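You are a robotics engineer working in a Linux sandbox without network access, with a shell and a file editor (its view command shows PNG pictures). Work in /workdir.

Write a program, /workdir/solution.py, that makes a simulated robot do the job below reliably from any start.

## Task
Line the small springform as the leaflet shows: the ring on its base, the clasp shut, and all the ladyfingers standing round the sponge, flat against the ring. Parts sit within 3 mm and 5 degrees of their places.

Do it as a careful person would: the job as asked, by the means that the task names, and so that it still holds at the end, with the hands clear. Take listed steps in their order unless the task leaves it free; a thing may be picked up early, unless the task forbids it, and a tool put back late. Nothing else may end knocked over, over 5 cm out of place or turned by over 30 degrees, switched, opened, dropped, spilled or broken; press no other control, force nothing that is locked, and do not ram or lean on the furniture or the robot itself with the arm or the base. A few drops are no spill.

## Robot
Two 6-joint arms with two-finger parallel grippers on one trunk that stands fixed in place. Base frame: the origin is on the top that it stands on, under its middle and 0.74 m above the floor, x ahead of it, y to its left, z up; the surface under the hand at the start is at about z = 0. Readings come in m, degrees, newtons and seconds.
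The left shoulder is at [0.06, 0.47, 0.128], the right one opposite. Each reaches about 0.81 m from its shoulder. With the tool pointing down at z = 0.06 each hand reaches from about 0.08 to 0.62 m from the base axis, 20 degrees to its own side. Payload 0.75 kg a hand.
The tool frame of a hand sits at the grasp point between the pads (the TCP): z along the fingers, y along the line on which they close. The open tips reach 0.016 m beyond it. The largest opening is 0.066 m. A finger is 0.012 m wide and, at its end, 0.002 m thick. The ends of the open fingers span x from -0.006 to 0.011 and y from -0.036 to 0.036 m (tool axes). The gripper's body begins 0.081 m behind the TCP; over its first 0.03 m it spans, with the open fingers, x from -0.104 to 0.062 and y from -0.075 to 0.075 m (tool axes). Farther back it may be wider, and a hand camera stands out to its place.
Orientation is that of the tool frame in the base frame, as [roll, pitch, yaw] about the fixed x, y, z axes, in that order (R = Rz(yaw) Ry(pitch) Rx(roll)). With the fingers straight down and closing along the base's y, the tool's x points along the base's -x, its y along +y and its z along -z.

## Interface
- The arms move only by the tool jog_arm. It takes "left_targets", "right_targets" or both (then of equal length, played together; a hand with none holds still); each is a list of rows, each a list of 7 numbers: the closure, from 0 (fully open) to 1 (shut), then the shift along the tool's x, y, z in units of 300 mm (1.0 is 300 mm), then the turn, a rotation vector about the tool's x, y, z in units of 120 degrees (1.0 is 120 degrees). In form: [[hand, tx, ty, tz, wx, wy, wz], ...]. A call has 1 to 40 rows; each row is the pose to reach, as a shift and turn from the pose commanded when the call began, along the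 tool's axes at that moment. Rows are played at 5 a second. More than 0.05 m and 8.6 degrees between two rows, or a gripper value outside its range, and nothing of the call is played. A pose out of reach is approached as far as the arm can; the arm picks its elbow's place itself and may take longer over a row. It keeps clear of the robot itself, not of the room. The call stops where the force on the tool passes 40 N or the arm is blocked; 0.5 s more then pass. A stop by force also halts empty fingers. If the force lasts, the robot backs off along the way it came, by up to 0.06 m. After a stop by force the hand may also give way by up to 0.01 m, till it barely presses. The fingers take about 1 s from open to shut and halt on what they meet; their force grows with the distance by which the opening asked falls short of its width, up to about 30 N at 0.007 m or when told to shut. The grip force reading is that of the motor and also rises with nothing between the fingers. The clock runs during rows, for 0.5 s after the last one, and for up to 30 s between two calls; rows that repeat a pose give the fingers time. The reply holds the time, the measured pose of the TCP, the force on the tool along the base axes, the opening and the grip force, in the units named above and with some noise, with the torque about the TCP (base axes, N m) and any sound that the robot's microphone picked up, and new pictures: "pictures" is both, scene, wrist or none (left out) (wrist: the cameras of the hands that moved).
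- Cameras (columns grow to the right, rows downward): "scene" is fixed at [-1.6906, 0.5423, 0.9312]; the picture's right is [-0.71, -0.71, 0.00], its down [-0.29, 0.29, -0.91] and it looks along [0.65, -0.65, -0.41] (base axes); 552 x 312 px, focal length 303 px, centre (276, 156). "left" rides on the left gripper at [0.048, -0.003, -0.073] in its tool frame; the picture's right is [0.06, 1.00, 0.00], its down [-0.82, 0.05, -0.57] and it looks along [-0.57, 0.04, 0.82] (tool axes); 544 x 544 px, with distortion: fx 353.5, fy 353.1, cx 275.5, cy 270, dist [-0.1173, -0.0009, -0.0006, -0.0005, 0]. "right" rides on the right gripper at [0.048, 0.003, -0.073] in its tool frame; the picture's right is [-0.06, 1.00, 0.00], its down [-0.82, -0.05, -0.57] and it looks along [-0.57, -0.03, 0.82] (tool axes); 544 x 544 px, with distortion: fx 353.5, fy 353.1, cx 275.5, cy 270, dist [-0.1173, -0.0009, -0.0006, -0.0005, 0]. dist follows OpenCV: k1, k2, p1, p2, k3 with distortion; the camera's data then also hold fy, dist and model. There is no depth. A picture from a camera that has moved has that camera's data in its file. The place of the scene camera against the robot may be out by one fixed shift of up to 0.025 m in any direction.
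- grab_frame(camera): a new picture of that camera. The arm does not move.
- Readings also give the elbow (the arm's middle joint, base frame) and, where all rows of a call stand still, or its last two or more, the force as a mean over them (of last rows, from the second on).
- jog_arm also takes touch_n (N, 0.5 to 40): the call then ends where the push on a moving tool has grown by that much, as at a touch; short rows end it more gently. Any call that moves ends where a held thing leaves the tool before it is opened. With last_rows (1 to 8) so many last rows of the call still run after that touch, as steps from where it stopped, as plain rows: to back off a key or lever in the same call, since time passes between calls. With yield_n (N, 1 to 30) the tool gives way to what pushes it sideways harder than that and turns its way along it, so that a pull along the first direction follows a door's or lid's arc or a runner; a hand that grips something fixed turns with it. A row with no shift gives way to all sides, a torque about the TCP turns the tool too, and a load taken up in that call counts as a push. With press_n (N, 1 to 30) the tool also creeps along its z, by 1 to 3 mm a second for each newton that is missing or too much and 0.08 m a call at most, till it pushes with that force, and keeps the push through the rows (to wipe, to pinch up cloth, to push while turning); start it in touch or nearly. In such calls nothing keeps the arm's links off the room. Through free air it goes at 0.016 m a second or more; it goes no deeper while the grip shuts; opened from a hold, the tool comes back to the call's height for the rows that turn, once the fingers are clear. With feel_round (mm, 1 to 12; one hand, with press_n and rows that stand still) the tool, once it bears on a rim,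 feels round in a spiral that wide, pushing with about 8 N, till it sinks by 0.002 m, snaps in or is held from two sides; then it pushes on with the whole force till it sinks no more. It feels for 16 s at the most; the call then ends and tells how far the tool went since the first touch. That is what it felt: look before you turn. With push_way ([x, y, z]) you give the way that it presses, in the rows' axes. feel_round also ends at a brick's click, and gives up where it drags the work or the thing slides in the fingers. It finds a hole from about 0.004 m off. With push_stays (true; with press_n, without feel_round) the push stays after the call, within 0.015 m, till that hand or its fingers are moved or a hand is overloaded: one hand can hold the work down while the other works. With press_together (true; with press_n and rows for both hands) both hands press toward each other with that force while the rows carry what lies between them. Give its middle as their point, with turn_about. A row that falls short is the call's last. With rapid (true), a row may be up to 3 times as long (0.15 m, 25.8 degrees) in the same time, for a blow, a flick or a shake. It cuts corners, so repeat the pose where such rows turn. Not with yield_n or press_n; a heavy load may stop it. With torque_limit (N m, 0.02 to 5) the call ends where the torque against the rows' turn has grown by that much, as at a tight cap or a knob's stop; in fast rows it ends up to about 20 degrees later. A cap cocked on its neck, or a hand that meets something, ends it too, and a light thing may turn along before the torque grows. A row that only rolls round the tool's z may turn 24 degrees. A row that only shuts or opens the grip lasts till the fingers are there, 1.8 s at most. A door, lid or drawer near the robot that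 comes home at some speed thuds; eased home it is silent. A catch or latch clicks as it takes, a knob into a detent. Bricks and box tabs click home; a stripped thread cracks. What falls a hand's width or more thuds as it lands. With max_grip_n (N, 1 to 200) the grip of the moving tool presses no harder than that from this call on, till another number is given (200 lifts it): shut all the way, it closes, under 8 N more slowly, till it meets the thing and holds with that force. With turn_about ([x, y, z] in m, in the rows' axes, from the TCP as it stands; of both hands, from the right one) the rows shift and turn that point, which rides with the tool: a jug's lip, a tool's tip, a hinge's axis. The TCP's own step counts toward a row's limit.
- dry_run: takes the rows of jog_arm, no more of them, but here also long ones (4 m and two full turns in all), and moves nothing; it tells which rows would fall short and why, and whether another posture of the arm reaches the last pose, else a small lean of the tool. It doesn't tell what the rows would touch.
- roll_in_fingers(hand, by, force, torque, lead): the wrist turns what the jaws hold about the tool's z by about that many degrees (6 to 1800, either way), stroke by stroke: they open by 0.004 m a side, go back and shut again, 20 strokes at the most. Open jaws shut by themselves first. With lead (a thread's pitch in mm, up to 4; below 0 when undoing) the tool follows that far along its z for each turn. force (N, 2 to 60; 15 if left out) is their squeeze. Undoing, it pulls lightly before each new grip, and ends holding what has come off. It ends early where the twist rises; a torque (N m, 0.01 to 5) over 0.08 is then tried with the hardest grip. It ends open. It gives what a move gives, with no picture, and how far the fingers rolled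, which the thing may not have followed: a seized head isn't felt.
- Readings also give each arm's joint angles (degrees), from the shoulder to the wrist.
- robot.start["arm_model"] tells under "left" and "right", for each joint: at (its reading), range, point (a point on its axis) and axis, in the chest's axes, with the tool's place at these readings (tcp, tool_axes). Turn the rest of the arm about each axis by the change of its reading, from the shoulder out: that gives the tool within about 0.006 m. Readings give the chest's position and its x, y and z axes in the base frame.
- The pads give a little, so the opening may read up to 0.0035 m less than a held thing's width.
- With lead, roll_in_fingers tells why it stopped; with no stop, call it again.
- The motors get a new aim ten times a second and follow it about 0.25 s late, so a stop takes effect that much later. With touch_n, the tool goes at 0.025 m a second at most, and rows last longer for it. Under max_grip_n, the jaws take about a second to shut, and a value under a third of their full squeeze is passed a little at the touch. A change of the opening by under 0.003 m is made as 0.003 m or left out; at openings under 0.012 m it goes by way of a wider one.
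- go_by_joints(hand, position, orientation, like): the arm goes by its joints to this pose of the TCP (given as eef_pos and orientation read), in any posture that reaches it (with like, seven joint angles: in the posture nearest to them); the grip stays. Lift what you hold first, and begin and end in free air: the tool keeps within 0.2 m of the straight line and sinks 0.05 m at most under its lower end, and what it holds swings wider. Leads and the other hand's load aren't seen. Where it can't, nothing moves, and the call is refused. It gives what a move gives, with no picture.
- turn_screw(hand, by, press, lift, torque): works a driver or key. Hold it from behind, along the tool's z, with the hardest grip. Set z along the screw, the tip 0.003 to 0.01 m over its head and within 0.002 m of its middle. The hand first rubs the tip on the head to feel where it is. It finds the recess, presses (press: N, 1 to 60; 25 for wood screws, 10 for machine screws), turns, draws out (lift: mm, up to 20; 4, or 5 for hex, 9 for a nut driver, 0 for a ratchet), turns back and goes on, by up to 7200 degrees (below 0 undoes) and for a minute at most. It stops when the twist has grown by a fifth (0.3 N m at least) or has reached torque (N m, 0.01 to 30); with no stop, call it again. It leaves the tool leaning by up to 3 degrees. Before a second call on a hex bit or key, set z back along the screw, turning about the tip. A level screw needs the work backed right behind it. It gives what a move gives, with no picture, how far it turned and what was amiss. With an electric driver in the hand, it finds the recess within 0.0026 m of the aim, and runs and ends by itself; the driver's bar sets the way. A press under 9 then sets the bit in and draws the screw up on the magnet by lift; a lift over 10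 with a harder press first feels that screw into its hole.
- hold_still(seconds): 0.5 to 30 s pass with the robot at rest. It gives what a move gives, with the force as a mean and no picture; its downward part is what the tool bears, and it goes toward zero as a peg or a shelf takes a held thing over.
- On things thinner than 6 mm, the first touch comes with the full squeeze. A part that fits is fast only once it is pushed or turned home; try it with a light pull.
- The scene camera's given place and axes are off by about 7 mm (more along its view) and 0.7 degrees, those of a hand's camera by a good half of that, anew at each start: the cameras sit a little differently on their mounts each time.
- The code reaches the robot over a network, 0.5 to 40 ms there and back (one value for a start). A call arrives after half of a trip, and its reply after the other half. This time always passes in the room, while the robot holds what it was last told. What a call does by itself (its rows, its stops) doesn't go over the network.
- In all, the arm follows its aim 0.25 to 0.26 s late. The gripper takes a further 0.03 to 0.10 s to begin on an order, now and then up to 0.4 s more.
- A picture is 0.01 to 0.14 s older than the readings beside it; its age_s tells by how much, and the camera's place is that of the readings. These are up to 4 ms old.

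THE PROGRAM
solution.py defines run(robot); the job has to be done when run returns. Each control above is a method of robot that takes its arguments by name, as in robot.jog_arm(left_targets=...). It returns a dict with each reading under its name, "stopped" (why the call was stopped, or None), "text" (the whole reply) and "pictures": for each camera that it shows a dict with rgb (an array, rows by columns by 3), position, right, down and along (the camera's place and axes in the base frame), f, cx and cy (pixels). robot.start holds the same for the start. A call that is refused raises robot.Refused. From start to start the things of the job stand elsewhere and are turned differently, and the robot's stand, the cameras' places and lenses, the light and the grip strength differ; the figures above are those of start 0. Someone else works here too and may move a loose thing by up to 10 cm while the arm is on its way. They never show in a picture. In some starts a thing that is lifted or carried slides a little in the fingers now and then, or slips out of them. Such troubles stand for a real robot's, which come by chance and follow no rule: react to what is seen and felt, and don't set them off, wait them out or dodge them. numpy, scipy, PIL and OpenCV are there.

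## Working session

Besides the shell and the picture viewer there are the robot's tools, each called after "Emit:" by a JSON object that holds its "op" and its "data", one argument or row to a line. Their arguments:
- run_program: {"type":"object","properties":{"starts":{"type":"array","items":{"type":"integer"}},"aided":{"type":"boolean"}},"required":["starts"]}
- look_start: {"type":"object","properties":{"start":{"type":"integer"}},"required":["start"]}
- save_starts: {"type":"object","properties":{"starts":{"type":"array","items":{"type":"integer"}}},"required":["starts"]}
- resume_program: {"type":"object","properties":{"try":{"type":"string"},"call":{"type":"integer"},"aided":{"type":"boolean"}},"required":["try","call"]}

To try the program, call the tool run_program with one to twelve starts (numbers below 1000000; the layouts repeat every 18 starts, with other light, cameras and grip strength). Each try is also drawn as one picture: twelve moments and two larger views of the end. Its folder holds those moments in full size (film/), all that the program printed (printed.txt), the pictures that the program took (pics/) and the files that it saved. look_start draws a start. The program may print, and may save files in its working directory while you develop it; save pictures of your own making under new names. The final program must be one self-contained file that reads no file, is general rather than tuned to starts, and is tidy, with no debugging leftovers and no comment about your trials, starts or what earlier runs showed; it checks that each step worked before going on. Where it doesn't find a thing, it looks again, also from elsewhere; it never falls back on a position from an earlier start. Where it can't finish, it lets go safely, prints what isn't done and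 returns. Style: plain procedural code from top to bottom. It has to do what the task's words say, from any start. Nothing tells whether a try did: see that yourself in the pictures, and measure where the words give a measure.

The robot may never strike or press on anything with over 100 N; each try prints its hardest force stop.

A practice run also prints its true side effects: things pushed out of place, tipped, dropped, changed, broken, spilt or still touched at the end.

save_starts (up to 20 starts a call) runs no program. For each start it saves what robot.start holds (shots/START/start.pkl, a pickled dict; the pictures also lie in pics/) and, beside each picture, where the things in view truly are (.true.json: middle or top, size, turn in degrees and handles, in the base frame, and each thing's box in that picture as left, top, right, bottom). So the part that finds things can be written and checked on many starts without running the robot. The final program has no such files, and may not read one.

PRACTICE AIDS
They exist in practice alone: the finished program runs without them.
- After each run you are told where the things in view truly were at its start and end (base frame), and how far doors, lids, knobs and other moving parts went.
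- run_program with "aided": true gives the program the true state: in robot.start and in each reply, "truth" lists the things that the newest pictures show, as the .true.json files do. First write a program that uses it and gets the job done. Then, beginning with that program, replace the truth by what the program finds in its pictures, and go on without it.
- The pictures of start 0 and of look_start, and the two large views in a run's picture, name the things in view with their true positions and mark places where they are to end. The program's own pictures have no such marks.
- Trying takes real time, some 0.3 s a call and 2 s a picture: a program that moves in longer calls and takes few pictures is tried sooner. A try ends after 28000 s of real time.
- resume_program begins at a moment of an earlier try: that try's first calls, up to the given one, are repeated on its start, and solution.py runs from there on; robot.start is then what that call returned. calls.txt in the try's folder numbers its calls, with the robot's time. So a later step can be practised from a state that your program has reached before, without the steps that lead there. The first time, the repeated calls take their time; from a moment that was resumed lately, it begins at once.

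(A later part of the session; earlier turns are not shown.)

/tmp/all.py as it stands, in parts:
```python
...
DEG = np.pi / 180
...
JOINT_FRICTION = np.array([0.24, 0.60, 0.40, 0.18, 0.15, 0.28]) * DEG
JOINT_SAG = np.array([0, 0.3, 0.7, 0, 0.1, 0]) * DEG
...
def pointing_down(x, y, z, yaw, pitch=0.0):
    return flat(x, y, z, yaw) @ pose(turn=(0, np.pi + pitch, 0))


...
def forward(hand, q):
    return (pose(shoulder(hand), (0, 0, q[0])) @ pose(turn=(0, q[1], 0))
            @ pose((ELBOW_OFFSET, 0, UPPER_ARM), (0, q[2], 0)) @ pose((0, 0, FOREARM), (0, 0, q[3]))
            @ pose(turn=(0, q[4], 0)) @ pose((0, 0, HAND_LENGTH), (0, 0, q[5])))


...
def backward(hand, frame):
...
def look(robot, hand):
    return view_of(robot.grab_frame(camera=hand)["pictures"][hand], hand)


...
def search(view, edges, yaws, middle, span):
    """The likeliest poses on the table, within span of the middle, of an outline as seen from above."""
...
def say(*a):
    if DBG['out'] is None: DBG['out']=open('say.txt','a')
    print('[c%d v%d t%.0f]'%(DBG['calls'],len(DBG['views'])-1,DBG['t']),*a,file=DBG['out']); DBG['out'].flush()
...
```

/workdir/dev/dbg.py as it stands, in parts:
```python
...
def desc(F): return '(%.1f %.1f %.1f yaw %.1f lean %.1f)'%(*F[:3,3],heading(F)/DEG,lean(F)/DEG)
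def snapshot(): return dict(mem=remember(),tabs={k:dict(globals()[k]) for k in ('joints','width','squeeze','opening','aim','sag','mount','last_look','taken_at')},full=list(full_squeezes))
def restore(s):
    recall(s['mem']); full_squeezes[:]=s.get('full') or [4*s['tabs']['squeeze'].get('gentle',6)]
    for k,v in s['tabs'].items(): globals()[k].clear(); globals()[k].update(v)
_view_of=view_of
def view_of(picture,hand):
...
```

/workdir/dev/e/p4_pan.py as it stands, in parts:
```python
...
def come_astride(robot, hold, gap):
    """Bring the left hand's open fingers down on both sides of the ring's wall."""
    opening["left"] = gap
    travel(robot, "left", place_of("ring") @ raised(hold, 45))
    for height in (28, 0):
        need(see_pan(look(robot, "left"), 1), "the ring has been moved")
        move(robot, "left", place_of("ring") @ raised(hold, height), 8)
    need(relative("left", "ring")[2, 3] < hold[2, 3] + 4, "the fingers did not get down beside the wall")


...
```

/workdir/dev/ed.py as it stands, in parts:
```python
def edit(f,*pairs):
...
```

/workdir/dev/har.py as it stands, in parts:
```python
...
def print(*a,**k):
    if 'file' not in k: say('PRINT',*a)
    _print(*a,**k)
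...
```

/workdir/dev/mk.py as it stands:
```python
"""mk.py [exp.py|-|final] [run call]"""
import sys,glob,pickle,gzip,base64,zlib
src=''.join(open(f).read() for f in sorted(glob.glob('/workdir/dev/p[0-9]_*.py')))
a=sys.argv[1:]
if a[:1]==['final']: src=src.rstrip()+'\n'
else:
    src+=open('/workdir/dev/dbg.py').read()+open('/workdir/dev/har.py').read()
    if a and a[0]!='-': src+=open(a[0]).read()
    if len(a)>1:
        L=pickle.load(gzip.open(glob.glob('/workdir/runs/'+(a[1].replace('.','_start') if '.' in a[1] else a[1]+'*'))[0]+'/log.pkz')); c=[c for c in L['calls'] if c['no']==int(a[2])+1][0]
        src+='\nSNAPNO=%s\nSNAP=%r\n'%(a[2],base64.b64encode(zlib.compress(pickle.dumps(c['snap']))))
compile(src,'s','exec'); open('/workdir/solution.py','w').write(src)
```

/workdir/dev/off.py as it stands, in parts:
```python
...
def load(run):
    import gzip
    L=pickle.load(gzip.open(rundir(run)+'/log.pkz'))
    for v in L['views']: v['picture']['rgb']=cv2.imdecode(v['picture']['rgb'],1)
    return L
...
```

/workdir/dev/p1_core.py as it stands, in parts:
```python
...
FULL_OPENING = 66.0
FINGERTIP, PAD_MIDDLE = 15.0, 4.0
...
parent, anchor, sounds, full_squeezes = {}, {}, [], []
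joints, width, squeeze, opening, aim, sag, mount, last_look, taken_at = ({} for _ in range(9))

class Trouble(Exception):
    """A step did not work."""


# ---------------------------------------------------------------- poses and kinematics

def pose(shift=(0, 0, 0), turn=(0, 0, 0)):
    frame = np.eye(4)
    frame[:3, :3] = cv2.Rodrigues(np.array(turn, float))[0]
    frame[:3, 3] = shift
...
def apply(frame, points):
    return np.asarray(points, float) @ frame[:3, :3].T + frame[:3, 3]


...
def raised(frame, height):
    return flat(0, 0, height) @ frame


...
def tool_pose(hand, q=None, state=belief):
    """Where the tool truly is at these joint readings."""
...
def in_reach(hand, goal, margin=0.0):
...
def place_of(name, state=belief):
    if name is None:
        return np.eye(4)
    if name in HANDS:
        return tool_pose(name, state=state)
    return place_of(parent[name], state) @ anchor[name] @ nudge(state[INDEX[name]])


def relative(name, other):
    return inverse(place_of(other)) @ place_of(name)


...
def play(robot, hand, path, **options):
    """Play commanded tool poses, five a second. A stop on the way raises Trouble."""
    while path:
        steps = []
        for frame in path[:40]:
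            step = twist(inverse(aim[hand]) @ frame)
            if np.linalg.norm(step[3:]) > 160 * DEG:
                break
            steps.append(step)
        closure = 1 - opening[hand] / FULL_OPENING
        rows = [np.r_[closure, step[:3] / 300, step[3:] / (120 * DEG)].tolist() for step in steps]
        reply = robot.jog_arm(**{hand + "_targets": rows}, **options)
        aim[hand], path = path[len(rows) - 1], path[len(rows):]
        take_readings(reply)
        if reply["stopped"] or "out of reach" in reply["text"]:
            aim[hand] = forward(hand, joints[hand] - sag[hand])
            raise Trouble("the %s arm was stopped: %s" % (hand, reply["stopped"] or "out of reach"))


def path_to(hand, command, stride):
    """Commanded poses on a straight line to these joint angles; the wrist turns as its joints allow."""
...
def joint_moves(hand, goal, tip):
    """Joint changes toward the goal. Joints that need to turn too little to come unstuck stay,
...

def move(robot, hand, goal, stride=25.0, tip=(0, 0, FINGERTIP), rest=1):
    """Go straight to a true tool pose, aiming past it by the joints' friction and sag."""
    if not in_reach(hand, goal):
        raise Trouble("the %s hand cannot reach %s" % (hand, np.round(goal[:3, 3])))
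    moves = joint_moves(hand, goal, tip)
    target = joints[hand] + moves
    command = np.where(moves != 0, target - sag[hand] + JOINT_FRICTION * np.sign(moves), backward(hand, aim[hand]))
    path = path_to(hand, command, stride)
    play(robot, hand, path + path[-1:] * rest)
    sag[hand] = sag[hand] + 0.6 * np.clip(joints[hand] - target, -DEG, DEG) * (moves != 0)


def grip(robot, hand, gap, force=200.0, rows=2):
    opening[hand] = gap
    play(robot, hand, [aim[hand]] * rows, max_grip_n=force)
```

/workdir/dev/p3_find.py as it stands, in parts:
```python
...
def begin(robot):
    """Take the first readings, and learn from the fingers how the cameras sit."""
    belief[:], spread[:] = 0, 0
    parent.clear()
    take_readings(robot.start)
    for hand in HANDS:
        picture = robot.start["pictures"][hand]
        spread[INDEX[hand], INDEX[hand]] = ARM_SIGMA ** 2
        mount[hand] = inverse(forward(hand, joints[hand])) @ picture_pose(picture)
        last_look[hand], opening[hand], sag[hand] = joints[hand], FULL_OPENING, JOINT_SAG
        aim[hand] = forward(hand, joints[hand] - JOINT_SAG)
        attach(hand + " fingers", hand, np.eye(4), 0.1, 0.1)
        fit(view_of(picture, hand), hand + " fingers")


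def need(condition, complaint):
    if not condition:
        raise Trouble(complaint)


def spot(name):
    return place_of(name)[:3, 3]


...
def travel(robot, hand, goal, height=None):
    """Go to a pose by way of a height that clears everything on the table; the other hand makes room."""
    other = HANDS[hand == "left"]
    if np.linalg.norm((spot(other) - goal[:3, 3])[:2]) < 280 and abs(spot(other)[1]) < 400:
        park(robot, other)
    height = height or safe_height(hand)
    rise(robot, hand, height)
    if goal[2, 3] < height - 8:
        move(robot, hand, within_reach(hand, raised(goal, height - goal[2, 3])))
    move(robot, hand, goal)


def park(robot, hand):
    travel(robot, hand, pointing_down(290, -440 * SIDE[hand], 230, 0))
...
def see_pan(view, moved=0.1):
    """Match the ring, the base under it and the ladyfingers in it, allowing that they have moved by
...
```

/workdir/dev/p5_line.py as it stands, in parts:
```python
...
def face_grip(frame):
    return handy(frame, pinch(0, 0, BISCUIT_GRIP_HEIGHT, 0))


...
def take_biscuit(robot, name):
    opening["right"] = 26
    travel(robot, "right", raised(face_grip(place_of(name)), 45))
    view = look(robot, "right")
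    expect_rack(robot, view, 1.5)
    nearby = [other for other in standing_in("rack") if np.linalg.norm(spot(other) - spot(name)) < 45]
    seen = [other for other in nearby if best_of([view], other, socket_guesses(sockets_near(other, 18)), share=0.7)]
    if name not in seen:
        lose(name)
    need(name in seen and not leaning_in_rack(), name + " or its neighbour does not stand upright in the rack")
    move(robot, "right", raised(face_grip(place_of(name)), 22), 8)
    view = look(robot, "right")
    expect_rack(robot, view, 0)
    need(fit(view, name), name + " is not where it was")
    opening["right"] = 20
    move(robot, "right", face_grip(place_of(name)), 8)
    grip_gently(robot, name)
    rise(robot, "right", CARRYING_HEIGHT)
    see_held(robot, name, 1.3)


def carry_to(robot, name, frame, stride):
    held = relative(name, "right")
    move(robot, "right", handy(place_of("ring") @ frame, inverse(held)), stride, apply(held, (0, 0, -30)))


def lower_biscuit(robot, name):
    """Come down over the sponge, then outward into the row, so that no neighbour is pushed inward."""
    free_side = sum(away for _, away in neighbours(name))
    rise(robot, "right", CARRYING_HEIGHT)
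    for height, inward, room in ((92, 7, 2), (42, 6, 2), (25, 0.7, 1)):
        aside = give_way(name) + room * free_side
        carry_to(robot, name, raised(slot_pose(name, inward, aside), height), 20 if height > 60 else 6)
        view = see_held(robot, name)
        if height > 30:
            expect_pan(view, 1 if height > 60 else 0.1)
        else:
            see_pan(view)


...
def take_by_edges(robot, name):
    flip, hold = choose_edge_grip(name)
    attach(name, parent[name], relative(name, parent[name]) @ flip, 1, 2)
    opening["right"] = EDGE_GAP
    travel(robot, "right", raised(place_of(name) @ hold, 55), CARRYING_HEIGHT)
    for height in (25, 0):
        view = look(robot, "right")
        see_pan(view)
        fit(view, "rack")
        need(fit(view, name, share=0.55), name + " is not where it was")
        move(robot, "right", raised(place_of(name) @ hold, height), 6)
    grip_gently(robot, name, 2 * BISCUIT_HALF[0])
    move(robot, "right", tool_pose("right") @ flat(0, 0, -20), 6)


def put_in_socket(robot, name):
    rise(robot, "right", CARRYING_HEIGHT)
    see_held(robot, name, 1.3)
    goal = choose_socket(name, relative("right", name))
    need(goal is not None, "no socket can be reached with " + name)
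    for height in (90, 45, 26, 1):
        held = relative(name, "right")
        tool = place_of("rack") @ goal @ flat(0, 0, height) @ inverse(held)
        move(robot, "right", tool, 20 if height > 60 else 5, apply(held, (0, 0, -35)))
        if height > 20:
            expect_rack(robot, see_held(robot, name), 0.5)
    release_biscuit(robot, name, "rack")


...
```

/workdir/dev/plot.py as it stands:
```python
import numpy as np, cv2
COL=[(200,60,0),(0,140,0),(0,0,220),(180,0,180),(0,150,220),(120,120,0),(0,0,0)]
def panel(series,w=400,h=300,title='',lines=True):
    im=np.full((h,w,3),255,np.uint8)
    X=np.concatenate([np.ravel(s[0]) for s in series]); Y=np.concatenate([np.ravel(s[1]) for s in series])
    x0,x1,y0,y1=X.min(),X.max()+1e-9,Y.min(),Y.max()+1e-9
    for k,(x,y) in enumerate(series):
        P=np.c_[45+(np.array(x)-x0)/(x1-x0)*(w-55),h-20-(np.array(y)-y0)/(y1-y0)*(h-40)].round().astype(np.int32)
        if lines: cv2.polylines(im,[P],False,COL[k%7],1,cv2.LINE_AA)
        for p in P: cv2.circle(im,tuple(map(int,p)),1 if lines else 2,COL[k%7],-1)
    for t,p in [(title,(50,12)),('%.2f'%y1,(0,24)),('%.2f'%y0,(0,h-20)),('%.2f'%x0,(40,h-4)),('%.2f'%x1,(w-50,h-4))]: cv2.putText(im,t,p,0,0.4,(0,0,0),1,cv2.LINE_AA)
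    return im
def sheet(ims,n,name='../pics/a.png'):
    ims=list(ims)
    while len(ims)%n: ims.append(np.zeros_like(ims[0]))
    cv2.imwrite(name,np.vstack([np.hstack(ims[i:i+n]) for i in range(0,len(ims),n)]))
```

```bash
cd /workdir/dev && cat > e11.py <<'E'
exec(open('/workdir/dev/off.py').read())
D=pickle.load(open('/tmp/moves.pkl','rb'))
def sim(gs,ga,clip,leak,straight=False,reset=False,show=None):
    out=[]
    for (run_,h),(q0,S) in D.items():
        sg=JOINT_SAG.copy(); A=forward(h,q0-sg); q=q0; since=9
        if straight: A=pointing_down(*A[:3,3],0)
        for d,qn,stop,isgrip,no in S:
            c0=backward(h,A); A=A@d; c=backward(h,A)
            if stop:
                if reset: sg=JOINT_SAG.copy()
                A=forward(h,qn-sg); q=qn; since=9; continue
            if isgrip: q=qn; continue
            since=0 if np.abs(c-c0).max()>15*DEG else since+1
            pred=np.clip(q,c+sg-JOINT_FRICTION,c+sg+JOINT_FRICTION); res=(qn-pred)
            e=forward(h,qn)[:3,3]-forward(h,pred)[:3,3]
            out.append([h=='right',run_.startswith('033'),since,np.hypot(*e[:2]),abs(e[2]),qn[0]/DEG])
            if show==run_ and h=='right': print(no,since,e.round(1),(res/DEG).round(1),(qn/DEG).round())
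            res=np.clip(res,-clip*DEG,clip*DEG)*(np.abs(c-c0)>1e-4)
            mv=leak*(sg-JOINT_SAG)
            sg=sg+gs*res-mv; A=forward(h,c+ga*res+mv); q=qn
    O=np.array(out,float); s='gs %.2f ga %.2f clip %.0f leak %.2f %d%d '%(gs,ga,clip,leak,straight,reset)
    for r,dr in ((0,0),(1,0),(1,1)):
        s+=' |'
        for k in (0,1,2):
            B=O[(O[:,0]==r)&(O[:,1]==dr)&(O[:,2]==k)]; s+=' %.1f/%.1f'%(np.sqrt((B[:,3]**2).mean()),np.percentile(B[:,3],99))
    print(s)
if __name__=='__main__':
  for a in [(.6,0,1,0),(.6,0,3,0),(.8,0,3,0),(.6,0,1,0,True),(0,.6,3,0),(.3,.3,3,0),(.5,.1,3,0),(.6,0,3,.05),(.6,0,3,.15),(.4,.2,3,.05),(.2,.2,3,.05),(.6,.2,3,.05),(.4,.2,3,.05,True,True)]: sim(*a)
E
python3 e11.py
```

```text
gs 0.60 ga 0.00 clip 1 leak 0.00 00  | 2.0/5.2 1.2/2.9 0.9/2.5 | 2.2/6.1 1.6/4.0 1.1/2.4 | 2.2/6.6 1.8/4.8 1.1/2.3
gs 0.60 ga 0.00 clip 3 leak 0.00 00  | 2.0/5.3 1.2/2.8 0.9/2.5 | 2.2/6.1 1.7/4.2 1.1/2.5 | 2.2/6.6 1.9/4.8 1.2/2.4
gs 0.80 ga 0.00 clip 3 leak 0.00 00  | 2.1/5.5 1.2/2.9 0.9/2.5 | 2.3/6.1 2.0/5.1 1.1/2.5 | 2.2/6.5 2.2/5.5 1.1/2.5
gs 0.60 ga 0.00 clip 1 leak 0.00 10  | 6.8/29.8 3.3/14.8 3.0/14.5 | 2.3/5.9 1.7/4.4 1.1/2.5 | 2.1/6.3 1.9/4.5 1.2/2.3
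gs 0.00 ga 0.60 clip 3 leak 0.00 00  | 1.9/5.0 1.1/2.7 0.8/2.4 | 2.0/5.6 1.7/4.0 1.1/2.5 | 2.0/5.9 1.9/4.5 1.1/2.4
gs 0.30 ga 0.30 clip 3 leak 0.00 00  | 1.9/4.6 1.2/2.7 0.8/2.4 | 2.0/5.5 1.6/4.0 1.1/2.5 | 2.0/5.9 1.9/4.7 1.2/2.4
gs 0.50 ga 0.10 clip 3 leak 0.00 00  | 1.9/4.6 1.2/2.8 0.8/2.5 | 2.1/5.9 1.6/4.0 1.1/2.5 | 2.0/6.2 1.9/4.8 1.1/2.4
gs 0.60 ga 0.00 clip 3 leak 0.05 00  | 2.0/5.5 1.2/2.8 0.9/2.5 | 2.1/5.7 1.6/4.0 1.1/2.5 | 2.1/6.3 1.8/4.5 1.1/2.3
gs 0.60 ga 0.00 clip 3 leak 0.15 00  | 2.0/5.5 1.2/2.7 0.9/2.5 | 2.1/5.7 1.6/4.0 1.1/2.5 | 2.1/6.0 1.9/4.6 1.1/2.3
gs 0.40 ga 0.20 clip 3 leak 0.05 00  | 1.9/5.2 1.2/2.7 0.8/2.5 | 2.0/5.6 1.6/4.0 1.1/2.6 | 2.0/5.8 1.9/4.6 1.1/2.3
gs 0.20 ga 0.20 clip 3 leak 0.05 00  | 1.8/4.8 1.2/2.6 0.9/2.4 | 2.0/5.5 1.4/3.2 1.1/2.4 | 2.0/5.9 1.6/4.0 1.2/2.6
gs 0.60 ga 0.20 clip 3 leak 0.05 00  | 2.1/5.7 1.2/2.9 0.9/2.5 | 2.1/5.7 1.9/5.1 1.1/2.5 | 2.1/6.0 2.2/5.4 1.1/2.3
gs 0.40 ga 0.20 clip 3 leak 0.05 11  | 4.1/19.3 2.1/8.1 1.5/7.5 | 2.1/5.6 1.7/4.0 1.1/2.6 | 2.0/5.8 1.9/4.6 1.1/2.3
```

```bash
cd /workdir/dev && cat > e12.py <<'E'
__name__='x'
exec(open('/workdir/dev/e11.py').read())
for a in [(0,.5,3,0),(0,.4,3,0),(0,.3,3,0),(0,.2,3,0),(.15,.15,3,0),(.2,.2,3,0),(.25,.25,3,0),(.4,0,3,0),(.3,0,3,0)]: sim(*a)
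E
python3 e12.py
```

```text
gs 0.00 ga 0.50 clip 3 leak 0.00 00  | 1.8/4.8 1.1/2.7 0.8/2.4 | 2.0/5.6 1.6/3.8 1.1/2.5 | 2.0/5.9 1.8/4.2 1.2/2.7
gs 0.00 ga 0.40 clip 3 leak 0.00 00  | 1.8/4.8 1.1/2.6 0.8/2.4 | 2.0/5.4 1.5/3.3 1.1/2.5 | 1.9/5.8 1.7/4.0 1.2/2.7
gs 0.00 ga 0.30 clip 3 leak 0.00 00  | 1.8/4.9 1.2/2.5 0.9/2.3 | 1.9/5.4 1.4/3.0 1.1/2.5 | 1.9/5.8 1.6/3.8 1.2/2.6
gs 0.00 ga 0.20 clip 3 leak 0.00 00  | 1.8/5.0 1.2/2.6 1.0/2.3 | 1.9/5.4 1.3/2.8 1.1/2.5 | 1.9/5.7 1.5/3.6 1.2/2.8
gs 0.15 ga 0.15 clip 3 leak 0.00 00  | 1.8/4.2 1.2/2.7 0.9/2.5 | 1.9/5.6 1.3/2.9 1.1/2.4 | 1.9/6.0 1.5/3.5 1.1/2.6
gs 0.20 ga 0.20 clip 3 leak 0.00 00  | 1.8/4.2 1.2/2.6 0.9/2.4 | 2.0/5.6 1.4/3.2 1.1/2.5 | 1.9/6.0 1.6/4.1 1.2/2.6
gs 0.25 ga 0.25 clip 3 leak 0.00 00  | 1.8/4.3 1.2/2.7 0.8/2.4 | 2.0/5.5 1.5/3.5 1.1/2.5 | 1.9/6.0 1.7/4.4 1.2/2.4
gs 0.40 ga 0.00 clip 3 leak 0.00 00  | 1.9/5.1 1.2/2.9 0.9/2.5 | 2.1/6.1 1.4/3.4 1.1/2.6 | 2.1/6.6 1.7/4.3 1.2/2.8
gs 0.30 ga 0.00 clip 3 leak 0.00 00  | 1.9/5.0 1.2/3.0 1.0/2.9 | 2.1/5.9 1.4/3.2 1.1/2.6 | 2.1/6.5 1.6/3.9 1.1/2.7
```

```bash
cd /workdir/dev && sed -i 's/for k in (0,1,2):/for k in (0,1,2,3,4,5):/; s/for r,dr in ((0,0),(1,0),(1,1)):/for r,dr in ((0,0),(1,0)):/; s/np.percentile(B\[:,3\],99))/np.sqrt((B[:,4]**2).mean()))/; s/ %.1f\/%.1f/ %.2f\/%.2f/' e11.py && cat > e12.py <<'E'
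__name__='x'
exec(open('/workdir/dev/e11.py').read())
for a in [(.6,0,1,0),(0,.6,2,0),(0,.5,2,0),(0,.4,2,0),(0,.3,2,0),(.2,.2,2,0)]: sim(*a)
E
python3 e12.py | cut -c1-16,34-
```

```text
gs 0.60 ga 0.00 00  | 1.95/2.61 1.19/1.50 0.86/0.83 0.84/0.88 2.45/1.17 1.64/2.03 | 2.19/2.68 1.61/1.15 1.10/0.87 0.89/0.76 0.88/1.08 1.23/1.68
gs 0.00 ga 0.60 00  | 1.88/2.51 1.15/1.47 0.81/0.80 0.84/0.88 2.43/1.17 1.56/2.05 | 2.04/2.43 1.68/1.29 1.12/0.89 0.88/0.75 0.87/1.10 1.20/1.69
gs 0.00 ga 0.50 00  | 1.85/2.46 1.14/1.54 0.81/0.86 0.82/0.89 2.43/1.18 1.70/2.08 | 2.00/2.37 1.56/1.21 1.13/0.89 0.88/0.74 0.89/1.07 1.16/1.62
gs 0.00 ga 0.40 00  | 1.82/2.42 1.14/1.63 0.83/0.96 0.81/0.94 2.44/1.20 1.86/2.07 | 1.97/2.32 1.45/1.16 1.13/0.90 0.89/0.75 0.92/1.05 1.12/1.57
gs 0.00 ga 0.30 00  | 1.81/2.38 1.15/1.73 0.88/1.13 0.82/1.04 2.46/1.25 2.04/2.01 | 1.93/2.27 1.35/1.13 1.12/0.93 0.92/0.80 0.97/1.03 1.08/1.55
gs 0.20 ga 0.20 00  | 1.81/2.42 1.17/1.66 0.86/0.97 0.83/0.95 2.44/1.20 1.87/2.06 | 1.97/2.26 1.41/1.16 1.11/0.89 0.90/0.74 0.93/1.09 1.12/1.56
```

```bash
cd /workdir/dev && cat > e13.py <<'E'
import glob,re,sys,numpy as np
R=[]
for d in sorted(sum([glob.glob('/workdir/runs/%s*'%a) for a in sys.argv[1:]],[])):
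    for l in open(d+'/say.txt'):
        m=re.search(r'\[c(\d+).* move (\w+) \[(.*?)\] yaw \S+ err \[(.*?)\]',l)
        if m: R.append([m[2]=='right',*map(float,m[3].split()),*map(float,m[4].split()),int(d.split('start')[1]),int(m[1])])
R=np.array(R); e=np.hypot(R[:,4],R[:,5])
for h in (0,1):
    for lo,hi in ((0,55),(55,80),(80,100),(100,120),(120,150),(150,999)):
        k=(R[:,0]==h)&(R[:,3]>lo)&(R[:,3]<=hi)
        if k.any(): print(h,lo,hi,k.sum(),np.percentile(e[k],[50,90,99,100]).round(1),'>3.5: %.2f'%(e[k]>3.5).mean(),'z',np.percentile(R[k,6],[0,1,99,100]).round(1),R[k][e[k].argmax(),7:])
E
python3 e13.py 030 031 032
```

```text
0 0 55 281 [1.  2.7 5.  5.5] >3.5: 0.06 z [-4.1 -2.1  3.8  4.5] [37. 94.]
0 55 80 91 [0.9 1.5 2.9 2.9] >3.5: 0.00 z [-7.5 -4.   2.3  2.4] [25. 38.]
0 80 100 84 [1.  2.3 3.3 3.7] >3.5: 0.01 z [-10.4  -8.7   3.3   3.5] [33. 17.]
0 100 120 11 [ 6.7  9.6 10.2 10.3] >3.5: 0.73 z [-12.5 -12.4  -5.4  -5.3] [ 36. 101.]
0 120 150 146 [1.4 2.7 3.7 4.1] >3.5: 0.02 z [-6.7 -5.2  4.   6.7] [38. 29.]
0 150 999 122 [1.5 3.7 4.8 5.6] >3.5: 0.11 z [-8.  -5.8  6.3  7.2] [ 25. 111.]
1 80 100 490 [0.9 1.7 2.8 4.6] >3.5: 0.01 z [-6.4 -3.6  2.8  3.4] [ 33. 268.]
1 100 120 227 [1.2 2.8 4.8 7.4] >3.5: 0.05 z [-9.4 -4.   2.   2.4] [ 32. 287.]
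1 120 150 347 [ 1.4  4.1  8.2 12.7] >3.5: 0.14 z [-17.3 -10.9  52.6  63.8] [ 32. 285.]
1 150 999 445 [  1.6   3.7 113.2 206.3] >3.5: 0.11 z [-40.3  -6.8  32.2  41. ] [ 25. 289.]
```

```bash
cd /workdir/dev; python3 e13.py 032; grep -E "^\[c2(7[6-9]|8[0-9]|9[0-2]) " ../runs/031_start32/say.txt | grep -v " fit " | cut -c1-220; grep -E "^\[c(9[6-9]|10[0-2]) " ../runs/032_start36/say.txt | grep -v " fit " | cut -c1-200
```

```text
0 0 55 204 [1.  2.7 5.1 5.5] >3.5: 0.06 z [-2.8 -2.   3.8  4. ] [37. 94.]
0 55 80 61 [0.9 1.5 2.  2.3] >3.5: 0.00 z [-7.5 -4.9  2.1  2.4] [37. 21.]
0 80 100 55 [1.  2.3 3.  3.2] >3.5: 0.00 z [-8.4 -7.9  3.3  3.5] [37. 17.]
0 100 120 8 [ 7.6  9.8 10.3 10.3] >3.5: 0.75 z [-12.5 -12.4  -5.3  -5.3] [ 36. 101.]
0 120 150 94 [1.2 2.6 3.6 4.1] >3.5: 0.02 z [-5.7 -4.6  4.5  6.7] [38. 29.]
0 150 999 78 [1.4 4.  4.7 4.8] >3.5: 0.14 z [-8.  -6.5  6.5  7.2] [ 36. 104.]
1 80 100 455 [0.8 1.7 2.4 3.1] >3.5: 0.00 z [-3.7 -3.1  2.8  3.4] [ 39. 231.]
1 100 120 192 [1.1 2.4 3.3 3.7] >3.5: 0.01 z [-3.3 -2.7  1.6  2.4] [ 36. 367.]
1 120 150 300 [1.3 3.7 6.1 6.7] >3.5: 0.12 z [-4.7 -3.5  5.9  6.7] [ 36. 365.]
1 150 999 269 [1.4 2.9 5.4 6.7] >3.5: 0.06 z [-6.9 -6.2  4.7  6.7] [ 38. 209.]
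[c276 v88 t366] !! None ['heard: thud']
[c276 v88 t366] DROPPED at row 11 of 16
[c278 v88 t368] move right [150.7 -99.6 176.8] yaw -51 err [ 55.8 -32.1  35.6] [ 0.3 -3.4 14.3] F [0.6, -1.6, -4.3] w 0.0
[c279 v88 t372] move right [ 203.8 -120.1  214.8] yaw 67 err [0.  1.1 5.7] [ 0.6 -0.9 -0.2] F [-4.4, -9.5, -4.5] w 66.1
[c281 v89 t374] move right [ 227.8 -182.7  206.7] yaw 117 err [-2.   0.9 -0.3] [0.6 0.2 0.2] F [3.9, 7.4, 3.4] w 66.1
[c283 v90 t378] move right [ 146.6 -142.7  206.7] yaw 17 err [ 2.9 -0.5  2.1] [ 0.1 -0.6  0.3] F [-0.4, -5.8, -2.4] w 66.1
[c284 v91 t378] FELL ladyfinger 11 stage 1 from [ 204. -129.  177.] by [24. 39.] z 0.048 tilt 19 pan 50 rack [-172.  -74.]
[c285 v91 t381] move right [ 438.6 -277.7  132.8] yaw 26 err [-11.1   6.1 -17.3] [0.1 2.7 0.3] F [-8.5, -4.3, -2.1] w 26.9
[c287 v92 t382] move right [ 438.5 -277.9  109.8] yaw 27 err [-6.4  3.8 -4.2] [-0.2  1.2  0.1] F [4.0, 2.9, 2.2] w 26.9
[c289 v93 t384] move right [ 438.5 -277.9   87.8] yaw 27 err [-3.5  2.8 -6.4] [-0.1  1.   0.1] F [1.6, 1.5, 3.3] w 21.7
[c290 v93 t385] grip right (11.0,) {'rows': 1} w 10.9 f 0.6 F [1.6, 1.8, 4.0]
[c291 v93 t386] grip right (0, 8.175) {} w 9.1 f 11.4 F [1.7, 0.8, 4.4]
[c292 v93 t388] move right [ 435.5 -276.6  178. ] yaw 26 err [-1.9 -3.2 -4.4] [-0.4  0.6 -0.5] F [0.0, 0.9, -5.0] w 9.1
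[c96 v28 t130] !! None ['head pan, tilt: [4.1, 45.4]']
[c96 v28 t130] move left [221.8  61.9  43.5] yaw -0 err [3.2 2.  1. ] [ 0.  -0.6  0. ] F [0.2, 10.7, 5.5] w 2.3
[c97 v28 t131] !! None ['head pan, tilt: [4.1, 45.4]']
[c97 v28 t131] move left [194.   43.4  43.5] yaw -0 err [0.3 0.1 0.9] [ 0.2 -0.4  0. ] F [0.7, 11.0, 6.2] w 2.3
[c98 v28 t133] !! None ['head pan, tilt: [4.1, 45.4]']
[c98 v28 t133] move left [179.1   8.5  43.5] yaw -0 err [-2.2  1.3  0.7] [ 0.3 -0.2 -0.2] F [-0.1, 14.2, 8.4] w 2.3
[c99 v28 t135] !! None ['head pan, tilt: [4.1, 45.4]']
[c99 v28 t135] move left [164.  -26.6  43.5] yaw -0 err [-0.2  0.9  0.6] [0.1 0.1 0.1] F [1.0, 14.7, 7.4] w 2.3
[c100 v28 t136] !! None ['head pan, tilt: [4.1, 45.4]']
[c100 v28 t136] grip left (18,) {} w 18.3 f 0.0 F [0.4, -1.9, 0.1]
[c101 v28 t138] !! None ['head pan, tilt: [4.1, 45.4]']
[c101 v28 t138] move left [163.5 -25.8 110. ] yaw -0 err [ -9.9  -2.9 -12.5] [ 0.9  0.4 -1. ] F [-0.7, -1.2, -3.8] w 18.3
```

```bash
cd /workdir/dev && mkdir -p f && cp p[0-9]_*.py f/ && cat > /tmp/e.py <<'E'
exec(open('/workdir/dev/ed.py').read())
edit('p1_core.py',
'aim, sag, mount, last_look, taken_at = ({} for _ in range(9))','aim, mount, last_look, taken_at = ({} for _ in range(8))',
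'joints[hand] - sag[hand])','joints[hand] - JOINT_SAG)',
('def move(robot','def grip('),'''def move(robot, hand, goal, stride=25.0, tip=(0, 0, FINGERTIP)):
    """Go straight to a true tool pose, aiming past it by the joints' friction and sag.
    Where the arm comes to rest tells more about the pose that it is really being told to hold."""
    need(in_reach(hand, goal), "the %s hand cannot reach %s" % (hand, np.round(goal[:3, 3])))
    moves = joint_moves(hand, goal, tip)
    target = joints[hand] + moves
    command = np.where(moves != 0, target - JOINT_SAG + JOINT_FRICTION * np.sign(moves), backward(hand, aim[hand]))
    path = path_to(hand, command, stride)
    play(robot, hand, path + path[-1:])
    aim[hand] = forward(hand, command + 0.5 * np.clip(joints[hand] - target, -2 * DEG, 2 * DEG) * (moves != 0))


def hover(robot, hand, goal, stride, tip=(0, 0, FINGERTIP), leeway=3.5):
    """Go to a pose in free air, and make sure that the tip has come within so many mm of its place."""
    for _ in range(6):
        move(robot, hand, goal, stride, tip)
        if np.linalg.norm(apply(tool_pose(hand), tip) - apply(goal, tip)) < leeway:
            return
    raise Trouble("the %s hand does not come to rest where it is sent" % hand)


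''',
'''    """A step did not work."""

''','''    """A step did not work."""


def need(condition, complaint):
    if not condition:
        raise Trouble(complaint)

''')
edit('p3_find.py',('def need(','def spot('),'',
'last_look[hand], opening[hand], sag[hand] = joints[hand], FULL_OPENING, JOINT_SAG','last_look[hand], opening[hand] = joints[hand], FULL_OPENING',
'''    move(robot, hand, goal)


def park''','''    hover(robot, hand, goal, 25, leeway=8)


def park''')
edit('p4_pan.py','''    for height in (28, 0):
        need(see_pan(look(robot, "left"), 1), "the ring has been moved")
        move(robot''','''    for go, height in ((hover, 28), (move, 0)):
        need(see_pan(look(robot, "left"), 1), "the ring has been moved")
        go(robot''')
edit('p5_line.py','move(robot, "right", raised(face_grip(place_of(name)), 22), 8)','hover(robot, "right", raised(face_grip(place_of(name)), 22), 8)',
'''def carry_to(robot, name, frame, stride):
    held = relative(name, "right")
    move(''','''def carry_to(robot, name, frame, stride, go=move):
    held = relative(name, "right")
    go(''',
'height), 20 if height > 60 else 6)','height), 20 if height > 60 else 6,\n                 hover if height > 30 else move)',
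'    for height in (25, 0):','    for go, height in ((hover, 25), (move, 0)):',
'move(robot, "right", raised(place_of(name) @ hold, height), 6)','go(robot, "right", raised(place_of(name) @ hold, height), 6)',
'for height in (90, 45, 26, 1):','for go, height in ((move, 90), (hover, 45), (hover, 26), (move, 1)):',
'move(robot, "right", tool, 20 if','go(robot, "right", tool, 20 if')
edit('dbg.py',"'aim','sag',","'aim',","for k,v in s['tabs'].items(): globals()[k].clear(); globals()[k].update(v)","for k,v in s['tabs'].items():\n        if k in globals(): globals()[k].clear(); globals()[k].update(v)")
E
python3 /tmp/e.py; grep -n "sag\b\|rest=" p[0-9]_*.py; grep '!! stopped' ../runs/*/say.txt | grep -v "row 1 " | cut -c1-120; grep -l "left the tool" ../runs/*/calls.txt ../runs/*/printed.txt 2>/dev/null | tr '\n' ' '
```

```text
p1_core.py:307:    """Go straight to a true tool pose, aiming past it by the joints' friction and sag.
../runs/015_start2/say.txt:[c185 v7 t261] !! stopped in row 4 (right hand): the held thing left the tool; the commanded 
../runs/016_start2/say.txt:[c198 v3 t308] !! stopped in row 4 (right hand): the held thing left the tool; the commanded 
../runs/024_start15/say.txt:[c232 v85 t309] !! stopped in row 5 (right hand): the held thing left the tool; the commande
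../runs/029_start24/say.txt:[c15 v7 t16] !! stopped in row 6 (left hand): the held thing left the tool; the commanded po
../runs/031_start33/say.txt:[c134 v42 t180] !! stopped in row 5 (right hand): the held thing left the tool; the commande
../runs/015_start2/printed.txt ../runs/024_start15/printed.txt ../runs/024_start8/printed.txt ../runs/029_start24/printed.txt ../runs/033_start41/printed.txt ../runs/033_start42/printed.txt ../runs/033_start43/printed.txt ../runs/033_start44/printed.txt ../runs/033_start45/printed.txt ../runs/033_start46/printed.txt 
```

```bash
cd /workdir/dev && grep -E "^\[c1[2-9] " ../runs/029_start24/say.txt | cut -c1-200 | head -30; grep -E "^\[c13[0-6] " ../runs/031_start33/say.txt | grep -v " fit lady"| cut -c1-200; grep -E "^\[c2(2[89]|3[0-4]) " ../runs/024_start15/say.txt | grep -v " fit lady"| cut -c1-200
```

```text
[c12 v6 t13] move left [347.7 444.1  43. ] yaw 11 err [ 0.3  0.3 -1.1] [-0.2 -0.1  0.3] F [1.9, -1.6, 3.3] w 29.9
[c13 v7 t13]   fit ring OK n157 q0.90 chi1 d0.5 (355.2 382.5 0.0 yaw -109.0 lean 0.0) 
[c14 v7 t14] grip left (0,) {} w 3.1 f 24.1 F [2.9, -1.5, 3.5]
[c15 v7 t16] !! stopped in row 6 (left hand): the held thing left the tool; the commanded pose is now the measured one ['stopped in row 6 (left hand): the held thing left the tool; the commanded pose 
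[c15 v7 t16] move left [345.8 444.5  93. ] yaw 11 err [-1.3  0.4  0.8] [ 0.1 -0.1  0. ] F [2.0, -0.2, 1.0] w 0.0
[c15 v7 t16] PRINT Trying again: the left arm was stopped: stopped in row 6 (left hand): the held thing left the tool; the commanded pose is now the measured one
[c17 v8 t18] MISHAP left {'left': 0.0, 'right': 66.0} {'left': 18.8, 'right': 0.0, 'gentle': 6.025} {'left': 0, 'right': 66.0}
[c18 v8 t20] move left [344.4 444.5 135. ] yaw 11 err [-2.   0.6 -1.2] [-0.1  0.4 -0. ] F [-0.7, -1.8, -5.1] w 0.0
[c19 v8 t21] move left [290.7 446.9 187.5] yaw -5 err [0.6 2.2 1.8] [ 0.  -0.3  0.2] F [4.4, -0.1, 1.3] w 66.0
[c130 v42 t175]   fit rack OK n249 q0.88 chi1 d0.3 (314.7 -209.9 -0.3 yaw -92.4 lean 0.1) 
[c131 v42 t176] move right [ 291.7 -191.    87.7] yaw -2 err [ 0.3 -0.7  0.4] [ 0.1  0.2 -0.5] F [1.1, 0.8, 4.1] w 21.2
[c132 v42 t177] grip right (11.0,) {'rows': 1} w 11.2 f 0.0 F [0.7, 0.0, 4.0]
[c133 v42 t178] grip right (0, 7.05) {} w 9.2 f 8.0 F [-2.2, -2.6, 1.8]
[c134 v42 t180] !! stopped in row 5 (right hand): the held thing left the tool; the commanded pose is now the measured one ['stopped in row 5 (right hand): the held thing left the tool; the commanded 
[c134 v42 t180] move right [ 291.3 -192.5  178. ] yaw -3 err [ -1.1  -0.7 -40.3] [-0.3  0.4  0.1] F [-1.1, -1.0, 0.2] w 0.0
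[c135 v42 t183] move right [ 287.6 -184.1  214.8] yaw 51 err [ 1.7  0.  -2.5] [-0.3 -0.  -0. ] F [-6.1, -7.1, -4.0] w 66.0
[c136 v43 t183]   fit base OK n79 q1.00 chi5 d2.8 (170.4 -67.7 0.3 yaw -98.5 lean 0.1) 
[c136 v43 t183]   fit ring OK n52 q1.00 chi1 d0.1 (1.5 -0.2 3.3 yaw -20.8 lean 0.1) base
[c136 v43 t183]   fit rack OK n302 q0.85 chi7 d1.6 (314.8 -209.9 -0.3 yaw -92.2 lean 0.1) 
[c228 v85 t303]   fit rack OK n198 q0.93 chi0 d0.2 (307.6 -214.4 -0.1 yaw -91.7 lean 0.1) 
[c229 v85 t305] move right [ 282.1 -267.8   88. ] yaw -1 err [-0.1  0.3  1.5] [-0.4 -0.1 -0.2] F [1.1, 0.8, 3.8] w 20.7
[c230 v85 t306] grip right (11.3,) {'rows': 1} w 11.7 f 0.0 F [2.4, 1.4, 3.4]
[c231 v85 t307] grip right (8.200000000000001, 8) {'rows': 1} w 9.4 f 6.5 F [0.7, -0.5, 4.7]
[c232 v85 t309] !! stopped in row 5 (right hand): the held thing left the tool; the commanded pose is now the measured one ['stopped in row 5 (right hand): the held thing left the tool; the commanded 
[c232 v85 t309] move right [ 281.4 -267.8  178. ] yaw -1 err [ -2.7  -1.  -40.9] [-0.2  0.4  0.3] F [2.4, 1.4, 1.2] w 7.4
[c232 v85 t309] PRINT Trying again: the right arm was stopped: stopped in row 5 (right hand): the held thing left the tool; the commanded pose is now the measured one
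[c233 v86 t309] MISHAP right {'left': 17.6, 'right': 7.4} {'left': 0.1, 'right': 0.0} {'left': 18, 'right': 8.200000000000001}
[c234 v86 t311] move right [ 184.3 -350.6  149. ] yaw 43 err [-0.4  0.7  3.8] [ 0.4 -0.6  0.2] F [2.4, 3.6, 2.5] w 65.5
```

```bash
cd /workdir/dev && python3 mk.py -
```

```text
(no output)
```

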